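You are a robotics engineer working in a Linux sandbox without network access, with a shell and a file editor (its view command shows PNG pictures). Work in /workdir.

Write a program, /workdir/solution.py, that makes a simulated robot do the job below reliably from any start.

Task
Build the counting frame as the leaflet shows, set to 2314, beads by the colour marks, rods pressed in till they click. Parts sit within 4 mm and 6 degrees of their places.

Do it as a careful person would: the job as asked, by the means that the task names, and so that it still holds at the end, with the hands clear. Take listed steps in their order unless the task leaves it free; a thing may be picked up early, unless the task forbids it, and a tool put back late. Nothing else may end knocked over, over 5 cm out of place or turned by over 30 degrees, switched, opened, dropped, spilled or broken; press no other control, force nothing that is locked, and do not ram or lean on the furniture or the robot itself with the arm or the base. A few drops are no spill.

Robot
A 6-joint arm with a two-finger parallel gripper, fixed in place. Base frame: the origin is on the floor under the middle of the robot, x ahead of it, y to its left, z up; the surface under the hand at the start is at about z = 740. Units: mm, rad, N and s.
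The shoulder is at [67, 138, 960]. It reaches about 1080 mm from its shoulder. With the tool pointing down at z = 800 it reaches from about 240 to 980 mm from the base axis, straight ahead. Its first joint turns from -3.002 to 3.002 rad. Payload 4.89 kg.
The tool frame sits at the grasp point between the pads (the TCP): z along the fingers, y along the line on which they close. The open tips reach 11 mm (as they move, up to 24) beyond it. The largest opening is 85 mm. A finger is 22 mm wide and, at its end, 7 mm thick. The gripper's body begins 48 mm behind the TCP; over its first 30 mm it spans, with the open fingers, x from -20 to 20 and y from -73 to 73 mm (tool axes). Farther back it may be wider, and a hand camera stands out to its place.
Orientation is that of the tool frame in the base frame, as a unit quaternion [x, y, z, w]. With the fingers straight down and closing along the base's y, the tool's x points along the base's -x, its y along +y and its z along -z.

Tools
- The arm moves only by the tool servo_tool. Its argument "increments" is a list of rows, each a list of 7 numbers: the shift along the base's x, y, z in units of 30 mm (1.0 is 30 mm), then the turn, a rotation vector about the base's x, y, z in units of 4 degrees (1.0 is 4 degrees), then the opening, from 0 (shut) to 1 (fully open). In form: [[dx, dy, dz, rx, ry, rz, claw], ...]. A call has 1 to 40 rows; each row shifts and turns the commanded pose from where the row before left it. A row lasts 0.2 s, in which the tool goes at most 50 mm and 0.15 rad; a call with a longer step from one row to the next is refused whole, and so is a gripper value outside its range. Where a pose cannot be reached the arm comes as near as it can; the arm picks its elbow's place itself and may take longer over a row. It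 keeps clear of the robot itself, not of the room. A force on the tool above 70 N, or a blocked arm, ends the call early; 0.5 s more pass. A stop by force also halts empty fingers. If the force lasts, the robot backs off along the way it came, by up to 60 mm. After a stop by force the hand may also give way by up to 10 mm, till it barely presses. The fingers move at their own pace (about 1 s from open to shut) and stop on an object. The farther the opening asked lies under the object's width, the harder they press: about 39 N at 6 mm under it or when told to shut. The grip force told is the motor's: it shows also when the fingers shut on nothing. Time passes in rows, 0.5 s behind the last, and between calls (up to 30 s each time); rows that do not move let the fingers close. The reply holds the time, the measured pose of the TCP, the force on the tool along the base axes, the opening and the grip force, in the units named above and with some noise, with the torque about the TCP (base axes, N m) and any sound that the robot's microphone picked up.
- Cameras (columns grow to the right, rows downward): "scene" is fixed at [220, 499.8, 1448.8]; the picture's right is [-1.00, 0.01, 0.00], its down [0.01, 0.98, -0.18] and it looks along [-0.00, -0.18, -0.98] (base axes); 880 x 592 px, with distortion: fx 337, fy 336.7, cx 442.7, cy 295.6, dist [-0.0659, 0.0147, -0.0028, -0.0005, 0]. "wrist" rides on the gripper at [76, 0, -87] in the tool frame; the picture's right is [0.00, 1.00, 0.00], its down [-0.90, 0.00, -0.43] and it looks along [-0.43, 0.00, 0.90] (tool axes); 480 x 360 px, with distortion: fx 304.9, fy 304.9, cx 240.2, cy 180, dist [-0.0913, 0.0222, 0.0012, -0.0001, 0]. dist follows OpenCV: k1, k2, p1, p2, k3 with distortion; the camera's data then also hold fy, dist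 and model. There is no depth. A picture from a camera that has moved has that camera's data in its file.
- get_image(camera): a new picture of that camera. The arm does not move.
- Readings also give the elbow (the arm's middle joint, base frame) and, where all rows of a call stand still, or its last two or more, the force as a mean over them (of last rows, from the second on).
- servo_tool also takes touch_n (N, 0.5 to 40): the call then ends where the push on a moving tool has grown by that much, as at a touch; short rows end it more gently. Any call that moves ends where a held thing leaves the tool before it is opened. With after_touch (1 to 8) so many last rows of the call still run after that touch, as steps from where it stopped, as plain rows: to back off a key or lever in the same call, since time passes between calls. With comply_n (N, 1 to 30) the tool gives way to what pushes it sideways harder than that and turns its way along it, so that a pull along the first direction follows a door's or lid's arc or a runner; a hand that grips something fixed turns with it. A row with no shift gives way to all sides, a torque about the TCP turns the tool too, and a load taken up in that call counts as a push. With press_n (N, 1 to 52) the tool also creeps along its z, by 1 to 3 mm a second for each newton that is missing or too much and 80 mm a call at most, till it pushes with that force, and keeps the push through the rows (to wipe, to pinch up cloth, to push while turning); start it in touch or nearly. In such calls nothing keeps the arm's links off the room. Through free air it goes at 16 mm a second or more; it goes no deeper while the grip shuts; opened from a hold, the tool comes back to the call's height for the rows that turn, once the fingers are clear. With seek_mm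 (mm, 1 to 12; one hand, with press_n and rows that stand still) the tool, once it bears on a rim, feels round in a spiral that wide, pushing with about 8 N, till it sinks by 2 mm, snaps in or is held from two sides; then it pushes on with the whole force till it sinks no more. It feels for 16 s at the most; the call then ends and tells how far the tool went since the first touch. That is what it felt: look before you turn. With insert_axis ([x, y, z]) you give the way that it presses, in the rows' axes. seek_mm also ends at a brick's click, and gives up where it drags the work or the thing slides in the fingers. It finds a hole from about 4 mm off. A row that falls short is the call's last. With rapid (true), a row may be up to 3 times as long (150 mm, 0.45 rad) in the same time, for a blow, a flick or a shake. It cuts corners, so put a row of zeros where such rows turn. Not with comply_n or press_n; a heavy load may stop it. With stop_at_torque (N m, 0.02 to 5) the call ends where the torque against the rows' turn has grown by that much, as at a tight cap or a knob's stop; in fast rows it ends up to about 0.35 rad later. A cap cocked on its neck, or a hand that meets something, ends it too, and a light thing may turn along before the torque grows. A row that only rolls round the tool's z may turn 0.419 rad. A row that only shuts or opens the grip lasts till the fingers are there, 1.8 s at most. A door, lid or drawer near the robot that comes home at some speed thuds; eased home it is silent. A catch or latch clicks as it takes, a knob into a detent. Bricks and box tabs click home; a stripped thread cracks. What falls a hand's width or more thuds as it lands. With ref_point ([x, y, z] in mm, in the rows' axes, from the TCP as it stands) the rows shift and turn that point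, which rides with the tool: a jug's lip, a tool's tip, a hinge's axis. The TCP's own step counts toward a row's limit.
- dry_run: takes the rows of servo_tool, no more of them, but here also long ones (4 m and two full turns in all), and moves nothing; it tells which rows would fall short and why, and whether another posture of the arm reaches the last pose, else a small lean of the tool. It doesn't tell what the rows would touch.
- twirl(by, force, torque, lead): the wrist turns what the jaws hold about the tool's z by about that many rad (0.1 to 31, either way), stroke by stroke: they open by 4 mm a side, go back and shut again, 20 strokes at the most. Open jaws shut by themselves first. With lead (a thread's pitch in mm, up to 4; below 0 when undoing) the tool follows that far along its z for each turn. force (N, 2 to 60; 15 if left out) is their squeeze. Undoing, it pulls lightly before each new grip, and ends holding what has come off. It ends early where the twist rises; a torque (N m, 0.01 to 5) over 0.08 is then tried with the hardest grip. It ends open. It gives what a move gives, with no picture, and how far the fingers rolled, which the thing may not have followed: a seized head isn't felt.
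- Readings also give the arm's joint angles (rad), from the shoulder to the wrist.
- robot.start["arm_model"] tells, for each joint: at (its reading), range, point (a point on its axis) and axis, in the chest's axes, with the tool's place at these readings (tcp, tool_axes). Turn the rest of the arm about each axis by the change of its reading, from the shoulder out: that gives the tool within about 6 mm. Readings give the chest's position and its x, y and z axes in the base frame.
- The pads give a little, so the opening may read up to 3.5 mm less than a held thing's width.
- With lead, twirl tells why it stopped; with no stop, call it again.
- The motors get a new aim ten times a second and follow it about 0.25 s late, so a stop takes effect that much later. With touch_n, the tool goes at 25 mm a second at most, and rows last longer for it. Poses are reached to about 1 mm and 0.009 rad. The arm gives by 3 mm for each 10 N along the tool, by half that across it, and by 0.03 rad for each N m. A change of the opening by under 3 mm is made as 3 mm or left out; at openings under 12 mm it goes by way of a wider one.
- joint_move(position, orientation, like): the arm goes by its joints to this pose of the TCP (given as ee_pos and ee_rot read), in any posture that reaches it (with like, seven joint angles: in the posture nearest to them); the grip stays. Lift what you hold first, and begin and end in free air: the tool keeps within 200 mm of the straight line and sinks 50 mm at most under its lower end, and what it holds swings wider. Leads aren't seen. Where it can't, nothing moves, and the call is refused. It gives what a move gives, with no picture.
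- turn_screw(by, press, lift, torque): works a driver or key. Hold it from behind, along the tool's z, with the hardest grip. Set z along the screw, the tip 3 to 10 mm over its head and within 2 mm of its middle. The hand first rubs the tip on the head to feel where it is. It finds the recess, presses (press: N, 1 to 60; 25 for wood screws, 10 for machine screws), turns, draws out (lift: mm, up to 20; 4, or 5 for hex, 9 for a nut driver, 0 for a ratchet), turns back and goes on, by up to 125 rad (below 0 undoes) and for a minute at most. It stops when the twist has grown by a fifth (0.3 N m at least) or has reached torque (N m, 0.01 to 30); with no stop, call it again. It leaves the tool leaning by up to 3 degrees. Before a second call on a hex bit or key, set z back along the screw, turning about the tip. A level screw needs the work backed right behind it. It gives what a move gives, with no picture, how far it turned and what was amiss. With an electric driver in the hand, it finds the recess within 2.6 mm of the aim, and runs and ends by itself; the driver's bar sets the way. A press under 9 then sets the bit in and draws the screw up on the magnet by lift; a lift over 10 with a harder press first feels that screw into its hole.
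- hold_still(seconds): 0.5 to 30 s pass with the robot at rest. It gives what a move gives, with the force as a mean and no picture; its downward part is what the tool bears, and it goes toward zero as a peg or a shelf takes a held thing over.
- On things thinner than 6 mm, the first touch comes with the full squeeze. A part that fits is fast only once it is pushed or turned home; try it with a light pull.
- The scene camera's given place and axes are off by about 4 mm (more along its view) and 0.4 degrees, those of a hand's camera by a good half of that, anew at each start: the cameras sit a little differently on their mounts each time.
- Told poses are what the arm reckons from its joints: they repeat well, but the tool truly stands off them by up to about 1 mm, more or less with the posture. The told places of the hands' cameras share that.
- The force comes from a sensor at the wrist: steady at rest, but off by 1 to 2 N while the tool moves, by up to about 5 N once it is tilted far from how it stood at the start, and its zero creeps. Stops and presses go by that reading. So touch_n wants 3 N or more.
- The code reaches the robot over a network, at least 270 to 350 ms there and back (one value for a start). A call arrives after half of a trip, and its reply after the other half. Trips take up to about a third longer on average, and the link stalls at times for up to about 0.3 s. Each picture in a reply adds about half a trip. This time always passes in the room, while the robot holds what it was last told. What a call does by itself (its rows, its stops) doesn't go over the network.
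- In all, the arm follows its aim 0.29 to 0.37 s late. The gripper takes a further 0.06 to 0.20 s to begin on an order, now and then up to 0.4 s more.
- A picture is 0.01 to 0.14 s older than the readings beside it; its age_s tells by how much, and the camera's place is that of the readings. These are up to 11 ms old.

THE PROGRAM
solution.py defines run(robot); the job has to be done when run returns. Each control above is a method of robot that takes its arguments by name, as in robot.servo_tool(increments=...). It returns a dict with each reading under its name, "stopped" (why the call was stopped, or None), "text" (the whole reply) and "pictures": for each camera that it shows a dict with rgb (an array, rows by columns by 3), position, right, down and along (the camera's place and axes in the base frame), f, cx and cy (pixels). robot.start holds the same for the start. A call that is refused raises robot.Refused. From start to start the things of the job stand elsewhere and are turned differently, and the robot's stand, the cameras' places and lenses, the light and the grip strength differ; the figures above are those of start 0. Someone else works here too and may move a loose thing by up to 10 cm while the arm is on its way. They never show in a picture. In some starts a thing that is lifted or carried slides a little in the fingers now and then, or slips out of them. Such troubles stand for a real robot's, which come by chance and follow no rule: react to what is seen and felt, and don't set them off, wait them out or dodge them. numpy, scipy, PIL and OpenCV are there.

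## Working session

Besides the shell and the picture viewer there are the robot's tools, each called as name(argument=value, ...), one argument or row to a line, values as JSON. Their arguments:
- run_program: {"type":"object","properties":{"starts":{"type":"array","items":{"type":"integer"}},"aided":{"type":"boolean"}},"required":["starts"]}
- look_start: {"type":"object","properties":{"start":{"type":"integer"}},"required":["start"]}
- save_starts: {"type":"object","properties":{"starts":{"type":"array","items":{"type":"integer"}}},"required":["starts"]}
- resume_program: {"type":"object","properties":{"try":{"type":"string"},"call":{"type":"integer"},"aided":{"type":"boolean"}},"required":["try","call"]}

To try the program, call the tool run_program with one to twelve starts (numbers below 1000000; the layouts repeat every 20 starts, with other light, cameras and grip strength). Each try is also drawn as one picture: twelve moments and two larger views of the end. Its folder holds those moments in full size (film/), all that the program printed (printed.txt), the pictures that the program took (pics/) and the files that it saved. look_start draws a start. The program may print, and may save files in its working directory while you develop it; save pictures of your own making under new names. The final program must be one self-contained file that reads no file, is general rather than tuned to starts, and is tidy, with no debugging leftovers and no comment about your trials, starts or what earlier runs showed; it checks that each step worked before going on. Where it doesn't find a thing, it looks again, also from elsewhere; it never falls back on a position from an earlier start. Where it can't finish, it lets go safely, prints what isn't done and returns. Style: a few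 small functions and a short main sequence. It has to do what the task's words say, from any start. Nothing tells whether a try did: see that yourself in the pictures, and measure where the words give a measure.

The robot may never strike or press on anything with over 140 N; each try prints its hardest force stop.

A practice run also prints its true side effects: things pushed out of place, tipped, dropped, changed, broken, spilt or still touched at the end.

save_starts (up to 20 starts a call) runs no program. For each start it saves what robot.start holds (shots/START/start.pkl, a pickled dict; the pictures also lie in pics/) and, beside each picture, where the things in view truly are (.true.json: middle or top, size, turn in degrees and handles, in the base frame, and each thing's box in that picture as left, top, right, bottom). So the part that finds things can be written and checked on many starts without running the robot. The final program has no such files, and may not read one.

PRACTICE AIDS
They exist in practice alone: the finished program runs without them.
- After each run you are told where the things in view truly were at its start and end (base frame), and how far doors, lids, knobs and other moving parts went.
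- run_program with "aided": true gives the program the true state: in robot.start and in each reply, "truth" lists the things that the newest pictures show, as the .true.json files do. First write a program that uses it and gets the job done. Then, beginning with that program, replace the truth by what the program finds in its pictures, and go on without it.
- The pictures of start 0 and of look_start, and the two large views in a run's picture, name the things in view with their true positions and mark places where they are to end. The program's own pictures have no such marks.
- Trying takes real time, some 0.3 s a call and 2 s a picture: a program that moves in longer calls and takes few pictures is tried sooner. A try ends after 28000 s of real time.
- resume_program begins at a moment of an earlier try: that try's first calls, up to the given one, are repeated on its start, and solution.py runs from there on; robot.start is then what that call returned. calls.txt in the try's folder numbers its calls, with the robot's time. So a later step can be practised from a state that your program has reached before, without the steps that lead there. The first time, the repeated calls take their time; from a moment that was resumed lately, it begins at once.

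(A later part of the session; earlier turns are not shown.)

```bash
cd /workdir; python3 -c "
import pickle, json, numpy as np
np.set_printoptions(precision=2,suppress=True,linewidth=200)
for s in range(20):
    d=pickle.load(open(f'shots/{s}/start.pkl','rb'))
    t=json.load(open(f'shots/{s}/pics/000_scene.true.json'))['things']
    p=d['pictures']['scene']; w=d['pictures']['wrist']
    print(s,d['ee_pos'],d['joint angles'][0],'cam',p['position'],p['f'],'wr',w['position']-d['ee_pos'],w['f'])
    print('   ',[ (x['name'][:3],x['centre'],x.get('yaw')) for x in t if x['name'] in ('top bar','counting frame base')], len(t), sorted(set((x['centre'][2],x.get('tilt')) for x in t if x['name']=='counting bead')), set(x['name'] for x in t)-{'counting bead','top bar','counting frame base','wooden rod'})
for s in (1,2):
  for x in json.load(open(f'shots/{s}/pics/000_scene.true.json'))['things']:
    if x['name']!='counting bead' or 'yaw' not in x or x['tilt']: print(x)
"
```

```text
0 [549.5, 109.2, 1006.5] -0.051 cam [ 220.   499.8 1448.8] 337.0 wr [-74.5   0.5  87.1] 304.9
    [('top', [353.0, 424.0, 757.0], -42.0)] 15 [(749.0, 0), (757.0, 0)] set()
1 [451.7, 244.1, 1091.4] 0.264 cam [ 220.6  649.4 1289.1] 370.4 wr [-76.8  -1.   86.7] 304.9
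    [('top', [460.0, 318.0, 757.0], -42.0), ('cou', [555.0, 414.0, 764.0], -45.0)] 16 [(753.0, 17), (757.0, 0)] set()
2 [185.1, 572.9, 1036.7] 1.126 cam [ 400.1  500.2 1448.8] 415.1 wr [-77.1   0.7  87.2] 304.9
    [('top', [495.0, 495.0, 757.0], -42.0)] 16 [(749.0, 0), (757.0, 0)] {'yellow t-shirt'}
3 [119.0, 611.7, 1014.2] 1.255 cam [ 400.   500.4 1448.8] 346.2 wr [-74.2  -0.5  87.4] 304.9
    [('top', [460.0, 460.0, 757.0], -42.0)] 16 [(749.0, 0), (757.0, 0)] {'yellow t-shirt'}
4 [17.9, 594.7, 1085.1] 1.414 cam [ 220.7  649.4 1289.1] 329.5 wr [-74.2   0.8  87.5] 304.9
    [('top', [460.0, 389.0, 757.0], -42.0)] 16 [(749.0, 0), (757.0, 0)] {'yellow t-shirt'}
5 [287.1, 409.0, 1063.2] 0.773 cam [ 220.6  649.5 1289. ] 458.9 wr [-77.   -0.9  87.4] 304.9
    [('top', [530.0, 389.0, 757.0], -42.0)] 16 [(749.0, 0), (757.0, 0)] {'craft board'}
6 [489.6, 405.5, 1049.6] 0.527 cam [  50.7 -649.1 1449.6] 482.5 wr [-76.8   0.9  87.2] 304.9
    [('top', [460.0, 389.0, 757.0], -42.0), ('cou', [555.0, 484.0, 764.0], -45.0)] 16 [(749.0, 0), (755.0, 27), (757.0, 0)] set()
7 [546.9, 131.3, 1041.6] -0.005 cam [  50.9 -649.3 1449.7] 476.7 wr [-76.    1.5  87.3] 304.9
    [('top', [495.0, 354.0, 757.0], -42.0)] 16 [(749.0, 0), (757.0, 0)] {'craft board'}
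8 [527.6, 104.7, 1087.8] -0.063 cam [ 219.9 -498.9 1289.5] 445.4 wr [-76.3   0.   87.2] 304.9
    [('top', [495.0, 424.0, 757.0], -42.0)] 15 [(749.0, 0), (757.0, 0)] set()
9 [549.1, -9.7, 1069.7] -0.297 cam [  50.1 -648.9 1449.4] 419.8 wr [-76.8  -0.8  87.2] 304.9
    [('top', [530.0, 389.0, 757.0], -42.0)] 16 [(749.0, 0), (755.0, 26), (757.0, 0)] {'room door lever'}
10 [376.9, 303.5, 1064.1] 0.454 cam [  50.9  649.9 1449.1] 367.4 wr [-76.3  -1.1  87.3] 304.9
    [('top', [495.0, 495.0, 757.0], -42.0)] 15 [(754.0, 24), (757.0, 0)] set()
11 [-12.9, 585.2, 999.2] 1.466 cam [  50.3 -498.8 1289.8] 394.8 wr [-76.5   0.6  87.1] 304.9
    [('top', [389.0, 389.0, 757.0], -42.0)] 16 [(749.0, 0), (757.0, 0)] {'yellow t-shirt'}
12 [413.6, 254.3, 1066.4] 0.309 cam [ 220.8  649.7 1289.1] 405.3 wr [-76.2   0.8  87.4] 304.9
    [('top', [530.0, 389.0, 757.0], -42.0)] 16 [(749.0, 0), (757.0, 0)] {'craft board'}
13 [212.3, 461.1, 1058.2] 0.972 cam [ 220.8 -499.  1289.9] 471.2 wr [-74.9  -1.3  87.1] 304.9
    [('top', [601.0, 389.0, 757.0], -42.0)] 16 [(749.0, 0), (757.0, 0)] {'yellow t-shirt'}
14 [111.7, 456.8, 1017.8] 1.162 cam [ 220.3 -498.8 1289.7] 367.3 wr [-75.    1.7  87.4] 304.9
    [('top', [530.0, 389.0, 757.0], -42.0)] 16 [(749.0, 0), (751.0, 10), (757.0, 0)] {'yellow t-shirt'}
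15 [527.7, 189.5, 1042.2] 0.117 cam [ 400.3  499.7 1448.8] 386.6 wr [-74.6  -0.6  87.1] 304.9
    [('top', [424.0, 354.0, 757.0], -42.0)] 16 [(749.0, 0), (757.0, 0)] {'craft board'}
16 [134.1, 610.6, 1037.3] 1.23 cam [ 399.8  499.9 1448.8] 402.8 wr [-76.6   1.1  87.3] 304.9
    [('top', [389.0, 389.0, 757.0], -42.0)] 16 [(749.0, 0), (757.0, 0)] {'yellow t-shirt'}
17 [447.5, 459.4, 1074.0] 0.644 cam [  50.7  500.1 1449. ] 488.9 wr [-76.3  -1.6  87.1] 304.9
    [('top', [424.0, 283.0, 757.0], -42.0), ('cou', [520.0, 378.0, 764.0], -45.0)] 16 [(749.0, 0), (754.0, 22), (755.0, 26), (757.0, 0)] set()
18 [414.7, 429.1, 1072.3] 0.637 cam [  51.  -499.4 1289.6] 411.8 wr [-74.4  -0.2  87. ] 304.9
    [('top', [460.0, 389.0, 757.0], -42.0), ('cou', [555.0, 484.0, 764.0], -45.0)] 16 [(749.0, 0), (757.0, 0)] set()
19 [535.7, 164.0, 1081.0] 0.061 cam [ 220.3 -498.9 1289.5] 477.7 wr [-74.4  -1.4  87.1] 304.9
    [('top', [495.0, 283.0, 757.0], -42.0)] 16 [(749.0, 0), (752.0, 12), (757.0, 0)] {'craft board'}
{'name': 'counting bead', 'centre': [832.0, 223.0, 753.0], 'size': [38.0, 36.0, 18.0], 'yaw': 69.0, 'tilt': 17, 'foot_top_z': [737.0, 768.0], 'box': [389, 218, 405, 230]}
{'name': 'top bar', 'centre': [460.0, 318.0, 757.0], 'size': [224.0, 24.0, 18.0], 'yaw': -42.0, 'tilt': 0, 'foot_top_z': [748.0, 766.0], 'box': [473, 286, 501, 393]}
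{'name': 'wooden rod', 'centre': [380.0, 615.0, 821.0], 'size': [10.0, 10.0, 130.0], 'yaw': -135.0, 'tilt': 0, 'foot_top_z': [756.0, 886.0], 'box': [359, 452, 381, 490]}
{'name': 'wooden rod', 'centre': [417.0, 652.0, 821.0], 'size': [10.0, 10.0, 130.0], 'yaw': -135.0, 'tilt': 0, 'foot_top_z': [756.0, 886.0], 'box': [311, 449, 341, 489]}
{'name': 'wooden rod', 'centre': [417.0, 578.0, 821.0], 'size': [10.0, 10.0, 130.0], 'yaw': -135.0, 'tilt': 0, 'foot_top_z': [756.0, 886.0], 'box': [366, 407, 386, 450]}
{'name': 'wooden rod', 'centre': [454.0, 615.0, 821.0], 'size': [10.0, 10.0, 130.0], 'yaw': -135.0, 'tilt': 0, 'foot_top_z': [756.0, 886.0], 'box': [322, 406, 349, 448]}
{'name': 'counting frame base', 'centre': [555.0, 414.0, 764.0], 'size': [270.0, 94.0, 32.0], 'yaw': -45.0, 'tilt': 0, 'foot_top_z': [748.0, 780.0], 'box': [370, 271, 439, 404]}
{'name': 'top bar', 'centre': [495.0, 495.0, 757.0], 'size': [224.0, 24.0, 18.0], 'yaw': -42.0, 'tilt': 0, 'foot_top_z': [748.0, 766.0], 'box': [432, 309, 569, 368]}
{'name': 'wooden rod', 'centre': [416.0, 792.0, 821.0], 'size': [10.0, 10.0, 130.0], 'yaw': -135.0, 'tilt': 0, 'foot_top_z': [756.0, 886.0], 'box': [370, 160, 388, 196]}
{'name': 'wooden rod', 'centre': [452.0, 829.0, 821.0], 'size': [10.0, 10.0, 130.0], 'yaw': -135.0, 'tilt': 0, 'foot_top_z': [756.0, 886.0], 'box': [384, 129, 399, 169]}
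{'name': 'wooden rod', 'centre': [452.0, 755.0, 821.0], 'size': [10.0, 10.0, 130.0], 'yaw': -135.0, 'tilt': 0, 'foot_top_z': [756.0, 886.0], 'box': [404, 172, 416, 207]}
{'name': 'wooden rod', 'centre': [489.0, 792.0, 821.0], 'size': [10.0, 10.0, 130.0], 'yaw': -135.0, 'tilt': 0, 'foot_top_z': [756.0, 886.0], 'box': [418, 141, 428, 179]}
{'name': 'yellow t-shirt', 'centre': [235.0, 886.0, 792.0], 'corners': [[226.0, 754.0, 787.0], [377.0, 887.0, 783.0], [243.0, 1023.0, 800.0], [105.0, 884.0, 799.0]], 'top_z': 814.0, 'own_corners': [[295.0, 982.0, 795.0], [346.0, 927.0, 789.0], [302.0, 859.0, 791.0], [212.0, 952.0, 792.0]], 'lies_open': 0.27, 'neck': [312.0, 967.0, 791.0], 'box': [187, 105, 343, 256]}
```

```bash
cd /workdir; cat > dev/cam.py <<'EOF'
import numpy as np, cv2, pickle, json
class Cam:
    def __init__(s,p):
        s.rgb=p.get('rgb'); s.pos=np.array(p['position'],float)
        s.R=np.array([p['right'],p['down'],p['along']],float)
        s.K=np.array([[p['f'],0,p['cx']],[0,p.get('fy',p['f']),p['cy']],[0,0,1.]]); s.dist=np.array(p.get('dist',[0]*5),float)
    def project(s,P):
        P=np.asarray(P,float); q=(P.reshape(-1,3)-s.pos)@s.R.T
        x,y=q[:,0]/q[:,2],q[:,1]/q[:,2]; k1,k2,p1,p2,k3=s.dist; r=x*x+y*y; g=1+r*(k1+r*(k2+r*k3))
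        u=x*g+2*p1*x*y+p2*(r+2*x*x); v=y*g+p1*(r+2*y*y)+2*p2*x*y
        return np.stack([u*s.K[0,0]+s.K[0,2],v*s.K[1,1]+s.K[1,2]],-1).reshape(P.shape[:-1]+(2,))
    def ray(s,uv):
        n=cv2.undistortPoints(np.asarray(uv,float).reshape(-1,1,2),s.K,s.dist).reshape(-1,2)
        return np.c_[n,np.ones(len(n))]@s.R
    def at(s,uv,z):
        d=s.ray(uv); return s.pos+d*((z-s.pos[2])/d[:,2])[:,None]
def load(path):
    p=json.load(open(path[:-4]+'.json')); p['rgb']=cv2.imread(path)[...,::-1].copy(); return Cam(p)
EOF
python3 -c "
import sys; sys.path.insert(0,'dev')
from cam import *
c=load('shots/0/pics/000_scene.png')
print(c.at([[228,390],[97,272],[248,464],[253,116],[630,477]],740))
print(c.at([[300,207],[199,299],[402,519],[507,411]],748))
c=load('shots/1/pics/000_scene.png')
print(c.at([[343,301],[351,187]],740))
im=cv2.imread('shots/2/pics/000_scene.png')[0:280,600:880]
cv2.imwrite('dev/a.png',cv2.resize(im,None,fx=4,fy=4,interpolation=cv2.INTER_CUBIC))
"
```

```text
[[ 670.61709348  568.01373296  740.        ]
 [1010.29415848  309.16538922  740.        ]
 [ 617.6799155   715.39036129  740.        ]
 [ 678.39730121  -81.32242046  740.        ]
 [-155.78889732  749.91620007  740.        ]]
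[[537.34216642 166.29966507 748.        ]
 [749.00403263 374.91815916 748.        ]
 [302.67750171 813.87176448 748.        ]
 [ 91.88246395 610.71410007 748.        ]]
[[ 721.557764    449.4679024   740.        ]
 [1079.12189499  190.38937902  740.        ]]
```

View /workdir/dev/a.png

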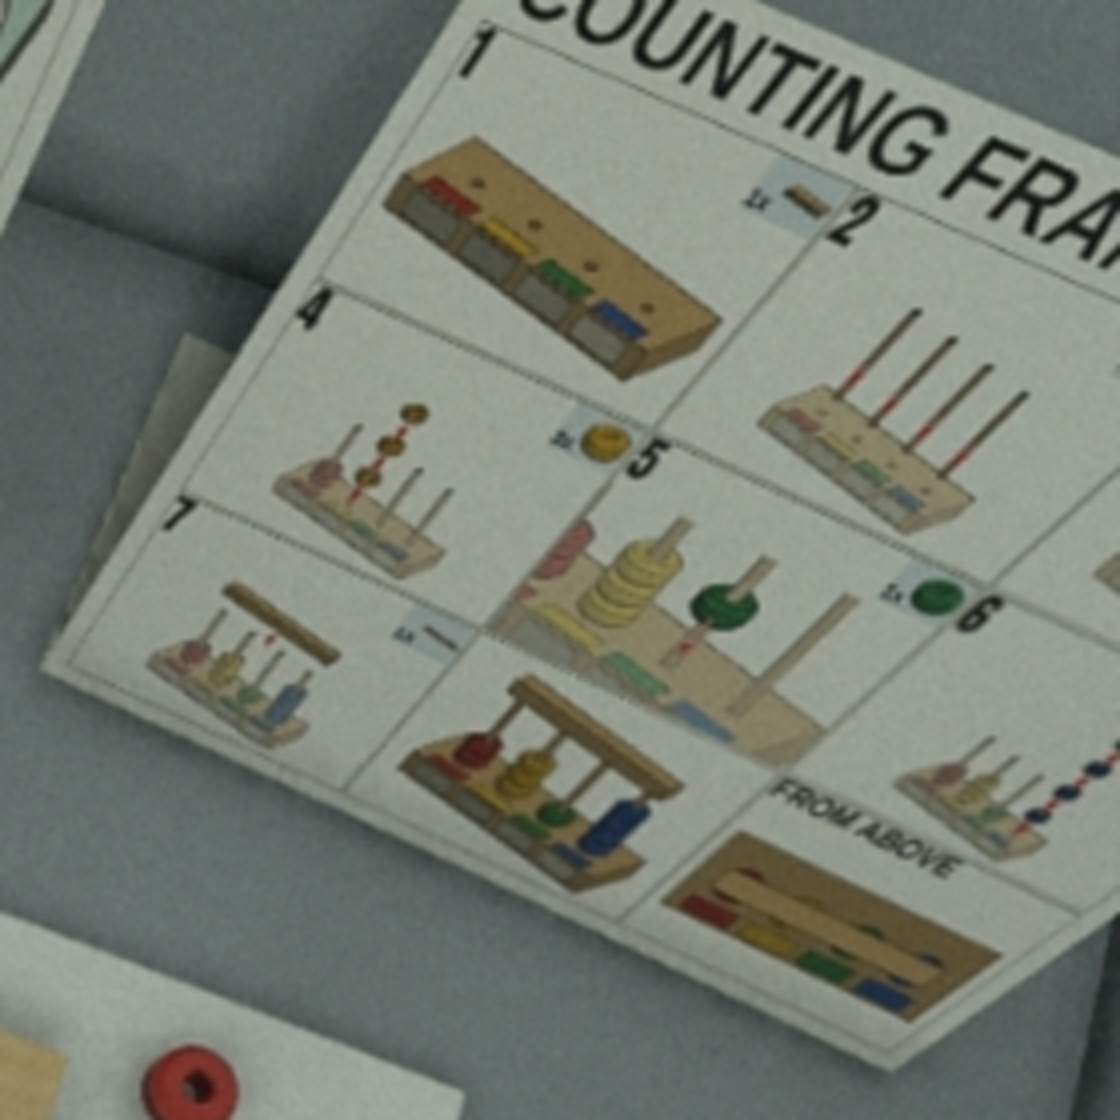

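```bash
cd /workdir; cat > dev/lib.py <<'EOF'
import numpy as np, cv2
from scipy.spatial.transform import Rotation as Rot
np.set_printoptions(precision=2,suppress=True,linewidth=200)
def down(yaw, pitch=0.0):
    return Rot.from_euler('z', yaw, degrees=True)*Rot.from_euler('y', -pitch, degrees=True)*Rot.from_quat([0,1,0,0])
class Arm:
    def __init__(s, robot):
        s.r=robot; s.take(robot.start); s.claw=min(1,robot.start['width']/85)
    def take(s,o):
        s.o=o; s.p=np.array(o['ee_pos'],float); s.R=Rot.from_quat(o['ee_rot']); return o
    def rows(s,p,R,claw,step=30,turn=7):
        d=np.array(p,float)-s.p; w=(R*s.R.inv()).as_rotvec(degrees=True)
        n=int(max(1,np.ceil(np.linalg.norm(d)/step),np.ceil(np.linalg.norm(w)/turn)))
        return [[*(d/n/30),*(w/n/4),claw] for _ in range(n)]
    def go(s,p,R=None,claw=None,step=30,still=0,tag='',**k):
        R=s.R if R is None else R
        if claw is not None: s.claw=claw
        rows=s.rows(p,R,s.claw,step)+[[0]*6+[s.claw]]*still
        while rows:
            o=s.take(s.r.servo_tool(increments=[[float(x) for x in r] for r in rows[:40]],**k)); rows=rows[40:]
            if o['stopped']: break
        print(tag,'want',np.array(p),'got',s.p,'rot err',(s.R*R.inv()).as_rotvec(degrees=True),'F',o['force'],'w',o['width'],o['grip_force'],'t',o['clock'],'stop',o['stopped'],list(o['pictures']),[l for l in o['text'].split('\n') if l.split(':')[0] not in ('clock','ee_pos','ee_rot','force','wrist_torque','width','grip_force','joint angles','elbow','chest position','chest axes')])
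        return o
    def grip(s,mm,tag='grip'):
        return s.go(s.p,claw=mm/85,still=2,tag=tag)
EOF
cat > dev/e1.py <<'EOF'
def run(robot):
    a=Arm(robot)
    print(robot.start.get('truth'))
    u=np.array([1,-1,0])/2**.5; v=np.array([1,1,0])/2**.5
    B=np.array([555,414,0.])
    Z=lambda z:np.array([0,0,z])
    o=a.go(B-60*v+Z(1090),down(45)); print(o['text']); print(o.keys())
    robot.get_image(camera='wrist')
    o=a.go(B+220*u+0*v+Z(1000),down(45,25)); robot.get_image(camera='wrist')
    o=a.go(B+200*u+80*v+Z(940),down(45,25)); robot.get_image(camera='wrist')
    o=a.go(B+270*u+80*v+Z(940),down(45,25)); robot.get_image(camera='wrist')
    o=a.go(B+0*v+Z(950),down(45)); robot.get_image(camera='wrist')
    o=a.go(B+0*v+Z(860),down(45)); robot.get_image(camera='wrist')
    o=a.go(B+80*u+Z(810),down(45)); robot.get_image(camera='wrist')
    o=a.go(B-135*v+Z(830),down(45)); robot.get_image(camera='wrist')
    o=a.go(B-135*v+Z(960),down(45))
    o=a.go([417,615,960],down(45)); robot.get_image(camera='wrist')
    o=a.go([417,615,920],down(45)); o=robot.get_image(camera='wrist'); print(o['text'],o.get('truth'))
EOF
cat dev/lib.py dev/e1.py > solution.py
```

```text
(no output)
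```

run_program(
  starts=[1],
  aided=true,
)

```text
start 1: the program ran to its end; ended at 28 s after 21 calls; force stops 0; side effects: none; picture: runs/002_start1/film.png
truly, at the start (base frame, mm): counting bead middle [735.0, 318.0, 757.0], turned -45.0 degrees; counting bead middle [253.0, 542.0, 757.0], turned 46.0 degrees; counting bead middle [750.0, 189.0, 757.0], turned -31.0 degrees; counting bead middle [318.0, 559.0, 757.0], turned -45.0 degrees; counting bead middle [590.0, 180.0, 757.0], turned -45.0 degrees; counting bead middle [832.0, 223.0, 753.0], turned 69.0 degrees; counting bead middle [366.0, 496.0, 757.0], turned -45.0 degrees; counting bead middle [683.0, 112.0, 757.0], turned -72.0 degrees; counting bead middle [317.0, 437.0, 757.0], turned -45.0 degrees; counting bead middle [665.0, 247.0, 757.0], turned -45.0 degrees; top bar middle [460.0, 318.0, 757.0], turned -42.0 degrees; wooden rod middle [380.0, 615.0, 821.0], turned -135.0 degrees; wooden rod middle [417.0, 652.0, 821.0], turned -135.0 degrees; wooden rod middle [417.0, 578.0, 821.0], turned -135.0 degrees; wooden rod middle [454.0, 615.0, 821.0], turned -135.0 degrees; counting frame base middle [555.0, 414.0, 764.0], turned -45.0 degrees
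truly, at the end (base frame, mm): counting bead middle [253.0, 542.0, 757.0], turned 46.0 degrees; counting bead middle [318.0, 559.0, 757.0], turned -45.0 degrees; counting bead middle [366.0, 496.0, 757.0], turned -45.0 degrees; counting bead middle [317.0, 437.0, 757.0], turned -45.0 degrees; top bar middle [460.0, 318.0, 757.0], turned -42.0 degrees; wooden rod middle [380.0, 615.0, 821.0], turned -135.0 degrees; wooden rod middle [417.0, 652.0, 821.0], turned -135.0 degrees; wooden rod middle [417.0, 578.0, 821.0], turned -135.0 degrees; wooden rod middle [454.0, 615.0, 821.0], turned -135.0 degrees; rod holder middle [417.0, 615.0, 763.0], turned -45.0 degrees; folded t-shirt middle [220.0, 718.0, 771.0], turned -44.0 degrees; yellow t-shirt middle [200.0, 710.0, 792.0], its own corners (two of the hem, then the upper outer ends) [[260.0, 805.0, 795.0], [311.0, 750.0, 789.0], [267.0, 682.0, 791.0], [177.0, 776.0, 792.0]], the middle of its top edge [277.0, 790.0, 791.0], 27% lying open; folded t-shirt middle [216.0, 719.0, 750.0], turned -46.0 degrees; counting frame base middle [555.0, 414.0, 764.0], turned -45.0 degrees; craft board middle [527.0, 385.0, 744.0], turned -45.0 degrees; leaflet middle [646.0, 823.0, 873.0], turned -45.0 degrees
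he tool's z of: [2.967, -2.967]"]
 want [417 615 920] got [417.1 615.2 920.4] rot err [-0.19  0.17  0.18] F [0.0, 0.5, 0.1] w 85.1 0.1 t 27.3 stop None [] ["joints allow a turn about the tool's z of: [2.967, -3.142]"]
taken [{'name': 'counting bead', 'centre': [735.0, 318.0, 757.0], 'size': [38.0, 36.0, 18.0], 'yaw': -45.0, 'tilt': 0, 'foot_top_z': [748.0, 766.0]}, {'name': 'counting bead', 'centre': [253.0, 542.0, 757.0], 'size': [38.0, 36.0, 18.0], 'yaw': 46.0, 'tilt': 0, 'foot_top_z': [748.0, 766.0]}, {'name': 'counting bead', 'centre': [750.0, 189.0, 757.0], 'size': [38.0, 36.0, 18.0], 'yaw': -31.0, 'tilt': 0, 'foot_top_z': [748.0, 766.0]}, {'name': 'counting bead', 'centre': [318.0, 559.0, 757.0], 'size': [38.0, 36.0, 18.0], 'yaw': -45.0, 'tilt': 0, 'foot_top_z': [748.0, 766.0]}, {'name': 'counting bead', 'centre': [590.0, 180.0, 757.0], 'size': [38.0, 36.0, 18.0], 'yaw': -45.0, 'tilt': 0, 'foot_top_z': [748.0, 766.0]}, {'name': 'counting bead', 'centre': [832.0, 223.0, 753.0], 'size': [38.0, 36.0, 18.0], 'yaw': 69.0, 'tilt': 17, 'foot_top_z': [737.0, 768.0]}, {'name': 'counting bead', 'centre': [366.0, 496.0, 757.0], 'size': [38.0, 36.0, 18.0], 'yaw': -45.0, 'tilt': 0, 'foot_top_z': [748.0, 766.0]}, {'name': 'counting bead', 'centre': [683.0, 112.0, 757.0], 'size': [38.0, 36.0, 18.0], 'yaw': -72.0, 'tilt': 0, 'foot_top_z': [748.0, 766.0]}, {'name': 'counting bead', 'centre': [317.0, 437.0, 757.0], 'size': [38.0, 36.0, 18.0], 'yaw': -45.0, 'tilt': 0, 'foot_top_z': [748.0, 766.0]}, {'name': 'counting bead', 'centre': [665.0, 247.0, 757.0], 'size': [38.0, 36.0, 18.0], 'yaw': -45.0, 'tilt': 0, 'foot_top_z': [748.0, 766.0]}, {'name': 'top bar', 'centre': [460.0, 318.0, 757.0], 'size': [224.0, 24.0, 18.0], 'yaw': -42.0, 'tilt': 0, 'foot_top_z': [748.0, 766.0]}, {'name':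 'wooden rod', 'centre': [380.0, 615.0, 821.0], 'size': [10.0, 10.0, 130.0], 'yaw': -135.0, 'tilt': 0, 'foot_top_z': [756.0, 886.0]}, {'name': 'wooden rod', 'centre': [417.0, 652.0, 821.0], 'size': [10.0, 10.0, 130.0], 'yaw': -135.0, 'tilt': 0, 'foot_top_z': [756.0, 886.0]}, {'name': 'wooden rod', 'centre': [417.0, 578.0, 821.0], 'size': [10.0, 10.0, 130.0], 'yaw': -135.0, 'tilt': 0, 'foot_top_z': [756.0, 886.0]}, {'name': 'wooden rod', 'centre': [454.0, 615.0, 821.0], 'size': [10.0, 10.0, 130.0], 'yaw': -135.0, 'tilt': 0, 'foot_top_z': [756.0, 886.0]}, {'name': 'rod holder', 'centre': [417.0, 615.0, 763.0], 'size': [90.0, 90.0, 30.0], 'yaw': -45.0, 'tilt': 0, 'foot_top_z': [748.0, 778.0]}]
```

```bash
cd /workdir; ls runs/002_start1 runs/002_start1/pics; cut -c1-260 runs/002_start1/printed.txt | tail -n +2 | head -40; cat runs/002_start1/calls.txt | head -5
cat > dev/mont.py <<'EOF'
import sys, cv2, numpy as np
def mont(files,out,cols=3,scale=1.0):
    ims=[cv2.imread(f) if isinstance(f,str) else f for f in files]
    ims=[cv2.resize(i,None,fx=scale,fy=scale,interpolation=cv2.INTER_CUBIC if scale>1 else cv2.INTER_AREA) for i in ims]
    h=max(i.shape[0] for i in ims); w=max(i.shape[1] for i in ims); rows=-(-len(ims)//cols)
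    M=np.zeros((rows*h,cols*w,3),np.uint8)
    for k,i in enumerate(ims):
        if isinstance(files[k],str): cv2.putText(i,files[k].split('/')[-1][:3],(2,12),0,0.45,(0,255,255),1)
        M[k//cols*h:k//cols*h+i.shape[0],k%cols*w:k%cols*w+i.shape[1]]=i
    cv2.imwrite(out,M)
if __name__=='__main__':
    mont(sys.argv[4:],sys.argv[1],int(sys.argv[2]),float(sys.argv[3]))
EOF
python3 dev/mont.py dev/a.png 3 1.3 $(ls runs/002_start1/pics/*wrist.png | tail -n 9)
```

```text
runs/002_start1:
calls.txt
film
film.png
pics
printed.txt
solution.py

runs/002_start1/pics:
000_scene.json
000_scene.png
000_wrist.json
000_wrist.png
002_wrist.json
002_wrist.png
005_wrist.json
005_wrist.png
007_wrist.json
007_wrist.png
009_wrist.json
009_wrist.png
012_wrist.json
012_wrist.png
014_wrist.json
014_wrist.png
016_wrist.json
016_wrist.png
019_wrist.json
019_wrist.png
023_wrist.json
023_wrist.png
025_wrist.json
025_wrist.png
 want [ 512.57  371.57 1090.  ] got [ 512.6  371.7 1089.5] rot err [-0.15  0.06 -0.08] F [-0.6, 0.4, 0.2] w 85.1 0.0 t 2.3 stop None [] ["joints allow a turn about the tool's z of: [3.316, -2.618]"]
clock: 2.3
ee_pos: [512.6, 371.7, 1089.5]
ee_rot: [-0.382, 0.924, -0.001, -0.001]
force: [-0.6, 0.4, 0.2]
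wrist_torque: [-0.06, -0.07, 0.0]
width: 85.1
grip_force: 0.0
joint angles: [0.457, 0.194, 0.0, 1.494, 1.684, 1.573, -0.326]
elbow: [130.0, 42.0, 1377.0]
joints allow a turn about the tool's z of: [3.316, -2.618]
chest position: [0.1, 0.0, 960.1]
chest axes: [[1.0, 0.0, 0.0], [0.0, 1.0, 0.0], [0.0, 0.0, 1.0]]
dict_keys(['stopped', 'text', 'clock', 'ee_pos', 'ee_rot', 'force', 'wrist_torque', 'width', 'grip_force', 'joint angles', 'elbow', "joints allow a turn about the tool's z of", 'chest position', 'chest axes', 'truth', 'pictures'])
 want [ 710.56  258.44 1000.  ] got [ 710.8  257.6 1001.2] rot err [ 0.02 -0.14  0.28] F [-2.5, -0.6, -0.7] w 85.1 0.0 t 5.5 stop None [] ["joints allow a turn about the tool's z of: [3.665, -2.269]"]
 want [752.99 329.15 940.  ] got [752.9 329.8 939.2] rot err [-0.08 -0.01 -0.13] F [-2.4, -1.1, -0.5] w 85.1 0.1 t 7.7 stop None [] ["joints allow a turn about the tool's z of: [3.491, -2.443]"]
 want [802.49 279.65 940.  ] got [802.1 279.2 940.7] rot err [ 0.03  0.01 -0.06] F [-2.3, -0.7, -0.7] w 85.1 0.1 t 9.7 stop None [] ["joints allow a turn about the tool's z of: [3.665, -2.443]"]
 want [555. 414. 950.] got [555.3 414.4 949.5] rot err [ 0.09 -0.21 -0.18] F [-0.2, 0.6, -0.2] w 85.1 0.1 t 13.1 stop None [] ["joints allow a turn about the tool's z of: [3.316, -2.618]"]
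 want [555. 414. 860.] got [554.5 414.2 859.9] rot err [-0.09  0.21  0.18] F [0.0, 0.5, 0.3] w 85.1 0.0 t 15.1 stop None [] ["joints allow a turn about the tool's z of: [3.316, -2.618]"]
 want [611.57 357.43 810.  ] got [612.1 357.2 810. ] rot err [-0.13  0.32  0.18] F [-0.3, 0.4, -0.1] w 85.1 0.1 t 17.3 stop None [] ["joints allow a turn about the tool's z of: [3.491, -2.618]"]
 want [459.54 318.54 830.  ] got [459.1 319.4 829.6] rot err [ 0.19 -0.17 -0.23] F [0.0, 0.5, 0.3] w 85.1 0.1 t 19.9 stop None [] ["joints allow a turn about the tool's z of: [3.316, -2.618]"]
 want [459.54 318.54 960.  ] got [460.1 317.8 960.8] rot err [ 0.24 -0.27 -0.23] F [-0.4, 0.6, -0.4] w 85.1 0.0 t 22.3 stop None [] ["joints allow a turn about the tool's z of: [3.316, -2.618]"]
 want [417 615 960] got [417.1 614.9 958.9] rot err [-0.3   0.12  0.18] F [0.0, 0.8, -0.3] w 85.1 0.1 t 25.5 stop None [] ["joints allow a turn about the tool's z of: [2.967, -2.967]"]
 want [417 615 920] got [417.1 615.2 920.4] rot err [-0.19  0.17  0.18] F [0.0, 0.5, 0.1] w 85.1 0.1 t 27.3 stop None [] ["joints allow a turn about the tool's z of: [2.967, -3.142]"]
taken [{'name': 'counting bead', 'centre': [735.0, 318.0, 757.0], 'size': [38.0, 36.0, 18.0], 'yaw': -45.0, 'tilt': 0, 'foot_top_z': [748.0, 766.0]}, {'name': 'counting bead', 'centre': [253.0, 542.0, 757.0], 'size': [38.0, 36.0, 18.0], 'yaw': 46.0, 'tilt': 0,
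1 2.3 s servo_tool
2 2.6 s get_image
3 5.5 s servo_tool
4 5.8 s get_image
5 7.7 s servo_tool
```

View /workdir/dev/a.png

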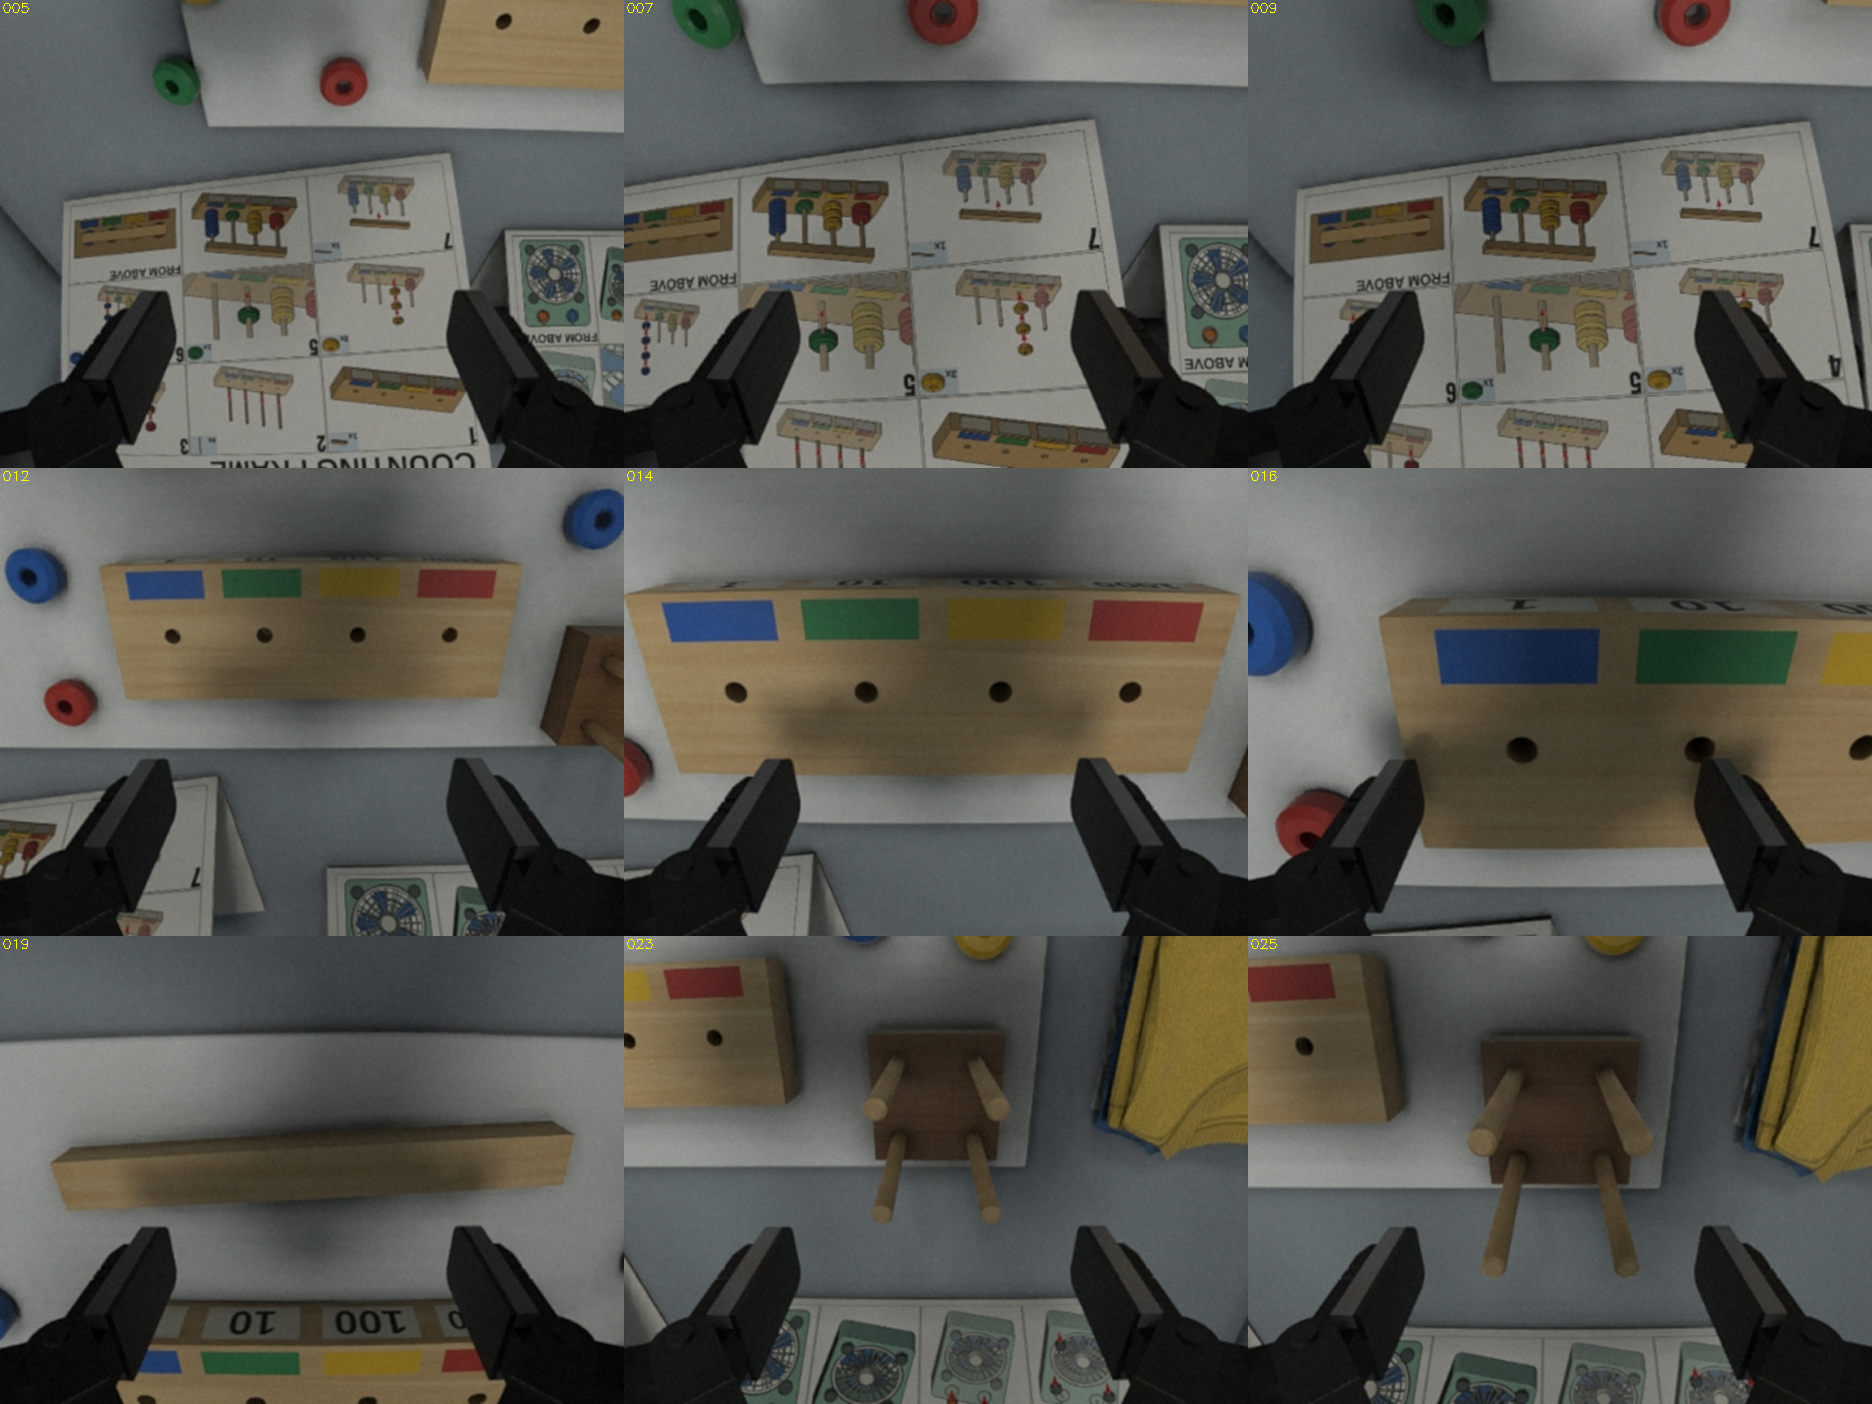

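```bash
cd /workdir; cat > dev/m1.py <<'EOF'
import sys; sys.path.insert(0,'dev')
from cam import *
np.set_printoptions(precision=2,suppress=True,linewidth=200)
u=np.array([1,-1,0])/2**.5; v=np.array([1,1,0])/2**.5; B=np.array([555,414,780.])
outs=[]
for n in ('012','014','016'):
    c=load(f'runs/002_start1/pics/{n}_wrist.png')
    a,b=np.meshgrid(np.arange(-150,150,.2),np.arange(60,-60,-.2))
    P=B+a[...,None]*u+b[...,None]*v
    m=c.project(P).astype(np.float32)
    im=cv2.remap(c.rgb,m[...,0],m[...,1],cv2.INTER_CUBIC)
    outs.append(im[...,::-1])
    g=im.astype(float).sum(2)
    for name,mask in dict(hole=(g<0.55*cv2.medianBlur(im,101).astype(float).sum(2)),red=(im[...,0]>2.*im[...,1]),blue=im[...,2]>1.5*im[...,0]+10,green=im[...,1]>1.3*im[...,0]+5).items():
        k,l,st,ce=cv2.connectedComponentsWithStats(mask.astype(np.uint8))
        for i in range(1,k):
            if st[i,4]>1000: print(n,name,np.array([ce[i,0]*.2-150,60-ce[i,1]*.2]),st[i,2:4]*.2,round(2*(st[i,4]/np.pi)**.5*.2,2))
cv2.imwrite('dev/a.png',np.vstack(outs[1:]))
EOF
python3 dev/m1.py; cat runs/002_start1/pics/014_wrist.json
```

```text
012 hole [-29.64  -3.88] [10.  10.4] 10.08
012 hole [32.36 -3.78] [10.   9.8] 9.92
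012 hole [94.55 -3.83] [10. 10.] 9.84
012 hole [-91.84  -3.98] [10. 10.] 9.88
012 red [-91.95 -37.71] [48.  16.4] 31.01
012 blue [ 94.69 -37.68] [48.6 16.8] 31.74
012 green [ 32.47 -37.74] [48.8 16.8] 31.76
012 green [ 94.92 -37.64] [47.4 15.6] 29.94
014 hole [-106.13   53.25] [18.6 15.8] 10.82
014 hole [106.    53.69] [18.4 14.6] 10.38
014 hole [76.7  38.71] [10. 12.] 9.24
014 hole [-76.67  37.96] [ 9.6 11.6] 9.07
014 hole [-30.21  -3.39] [10.6 10.4] 10.37
014 hole [31.9  -3.31] [10.4 10.4] 10.26
014 hole [93.98 -3.31] [10.2 10.2] 10.25
014 hole [-92.11  -3.47] [10.4 10.4] 10.34
014 red [-92.49 -37.26] [49.  16.8] 32.11
014 blue [ 94.44 -37.1 ] [49.4 17.2] 32.44
014 green [ 32.01 -37.21] [49.4 17. ] 32.56
014 green [ 94.57 -37.09] [48.6 16.4] 31.41
016 hole [-5.8  52.31] [11.4 16.6] 10.0
016 hole [-2.23 25.69] [31.4 33.6] 13.89
016 hole [134.93   7.32] [ 8.8 19.4] 9.49
016 hole [30.15  0.05] [16.  21.8] 13.07
016 hole [93.82 -3.15] [10.2 10.4] 10.44
016 hole [-28.13  -3.07] [6.8 9.6] 7.99
016 blue [ 93.97 -36.9 ] [49.6 17.2] 32.9
016 green [ 31.79 -37.01] [49.6 17.4] 32.94
016 green [ 93.94 -36.89] [49.2 16.8] 32.18
{"position": [500.5, 359.9, 947.7], "right": [-0.7082, 0.706, 0.0021], "down": [0.6395, 0.6403, 0.4255], "along": [0.2991, 0.3026, -0.905], "f": 304.9, "cx": 240.2, "cy": 180.0, "fy": 304.9, "dist": [-0.0913, 0.0222, 0.0012, -0.0001, 0], "model": "radial", "age_s": 0.021}
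```

View /workdir/dev/a.png

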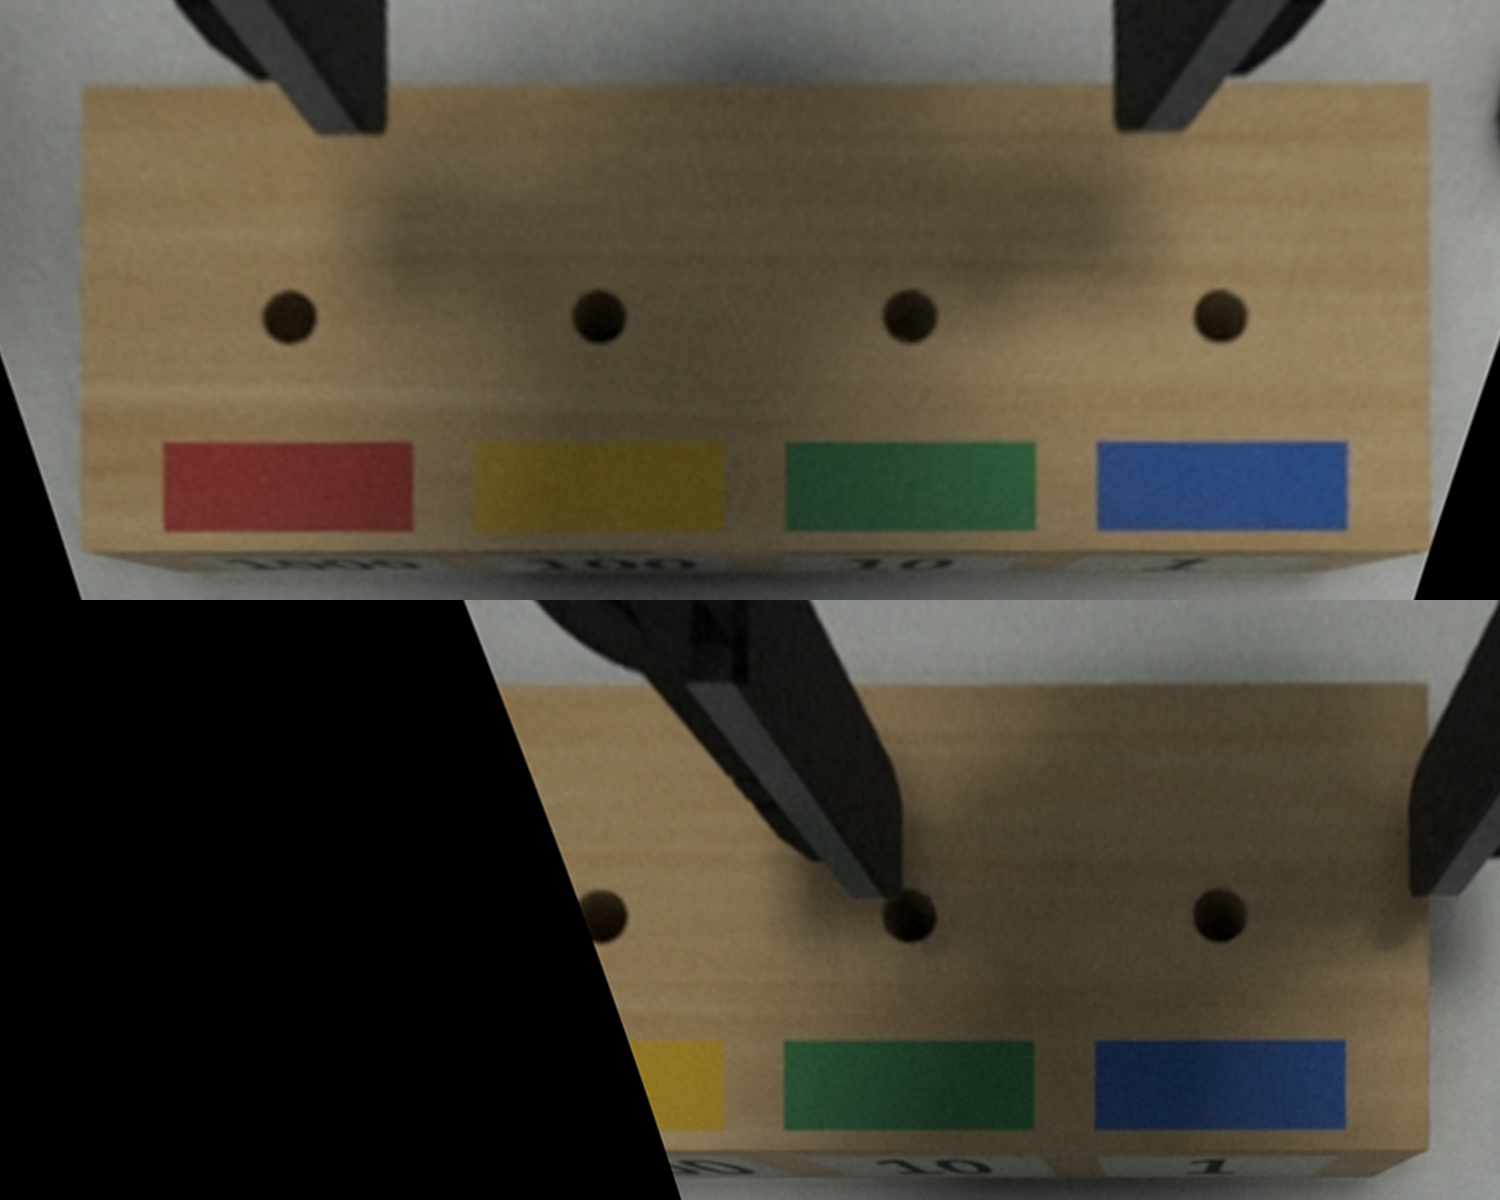

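```bash
cd /workdir; cat > dev/lib.py <<'EOF'
import numpy as np, cv2
from scipy.spatial.transform import Rotation as Rot
np.set_printoptions(precision=2,suppress=True,linewidth=200)
Z=lambda z:np.array([0,0,z*1.])
def down(yaw, pitch=0.0):
    return Rot.from_euler('z', yaw, degrees=True)*Rot.from_euler('y', -pitch, degrees=True)*Rot.from_quat([0,1,0,0])
SKIP=('clock','ee_pos','ee_rot','force','wrist_torque','width','grip_force','joint angles','elbow','chest position','chest axes',"joints allow a turn about the tool's z of")
class Arm:
    def __init__(s, robot):
        s.r=robot; s.take(robot.start); s.claw=min(1,robot.start['width']/85); s.cp=s.p.copy(); s.cR=s.R
    def take(s,o):
        s.o=o; s.p=np.array(o['ee_pos'],float); s.R=Rot.from_quat(o['ee_rot']); return o
    def rows(s,p,R,claw,step=30,turn=7):
        d=np.array(p,float)-s.cp; w=(R*s.cR.inv()).as_rotvec(degrees=True)
        n=int(max(1,np.ceil(np.linalg.norm(d)/step),np.ceil(np.linalg.norm(w)/turn)))
        return [[*(d/n/30),*(w/n/4),claw] for _ in range(n)]
    def go(s,p,R=None,claw=None,step=30,still=0,tag='',**k):
        R=s.cR if R is None else R
        if claw is not None: s.claw=claw
        rows=s.rows(p,R,s.claw,step)+[[0]*6+[s.claw]]*still
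        while rows:
            o=s.take(s.r.servo_tool(increments=[[float(x) for x in r] for r in rows[:40]],**k)); rows=rows[40:]
            if o['stopped']: break
        s.cp=np.array(p,float); s.cR=R
        if o['stopped'] or 'press_n' in k: s.cp=s.p.copy()
        print(tag,'to',np.array(p),'err',s.p-p,'rot',(s.R*R.inv()).as_rotvec(degrees=True),'F',o['force'],'w',o['width'],o['grip_force'],'t',o['clock'],o['stopped'] or '',*[l for l in o['text'].split('\n') if l.split(':')[0] not in SKIP])
        return o
    def grip(s,mm,tag='grip'):
        return s.go(s.cp,claw=mm/85,still=2,tag=tag)
    def pic(s,c='wrist'): return s.r.get_image(camera=c)
EOF
cat > dev/e2.py <<'EOF'
def run(robot):
    a=Arm(robot)
    u=np.array([1,-1,0])/2**.5; v=np.array([1,1,0])/2**.5
    B=np.array([555,414,0.])
    rod=np.array([417,578.3,0])
    a.go(rod+Z(1000),down(45),claw=30/85)
    a.go(rod+Z(930)); a.go(a.cp,still=3); a.go(a.cp,still=3)
    for d in ([.3,0,0],[.3,0,0],[-.3,0,0],[-.3,0,0],[0,.5,0],[0,-.5,0],[0,0,1],[0,0,-1]): a.go(a.cp+d,still=2,tag='small')
    a.pic()
    a.go(rod+Z(862),step=15); a.pic()
    a.grip(0); a.pic()
    a.go(rod+Z(900),step=10); a.go(rod+Z(960)); a.pic()
    H=B-93*u
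    a.go(H+Z(960)); a.pic()
    a.go(H+Z(892),still=2); a.pic()
    a.go(H+Z(870),step=2,touch_n=5,tag='touch'); a.pic()
    a.go(a.cp,still=5,press_n=25,seek_mm=4,tag='seek'); a.pic()
    a.go(a.cp,still=3)
    a.grip(25); a.pic()
    a.go(H+Z(940)); o=a.pic(); a.pic('scene')
    print([t for t in o['truth'] if t['name']=='wooden rod'])
EOF
cat dev/lib.py dev/e2.py > solution.py
```

```text
(no output)
```

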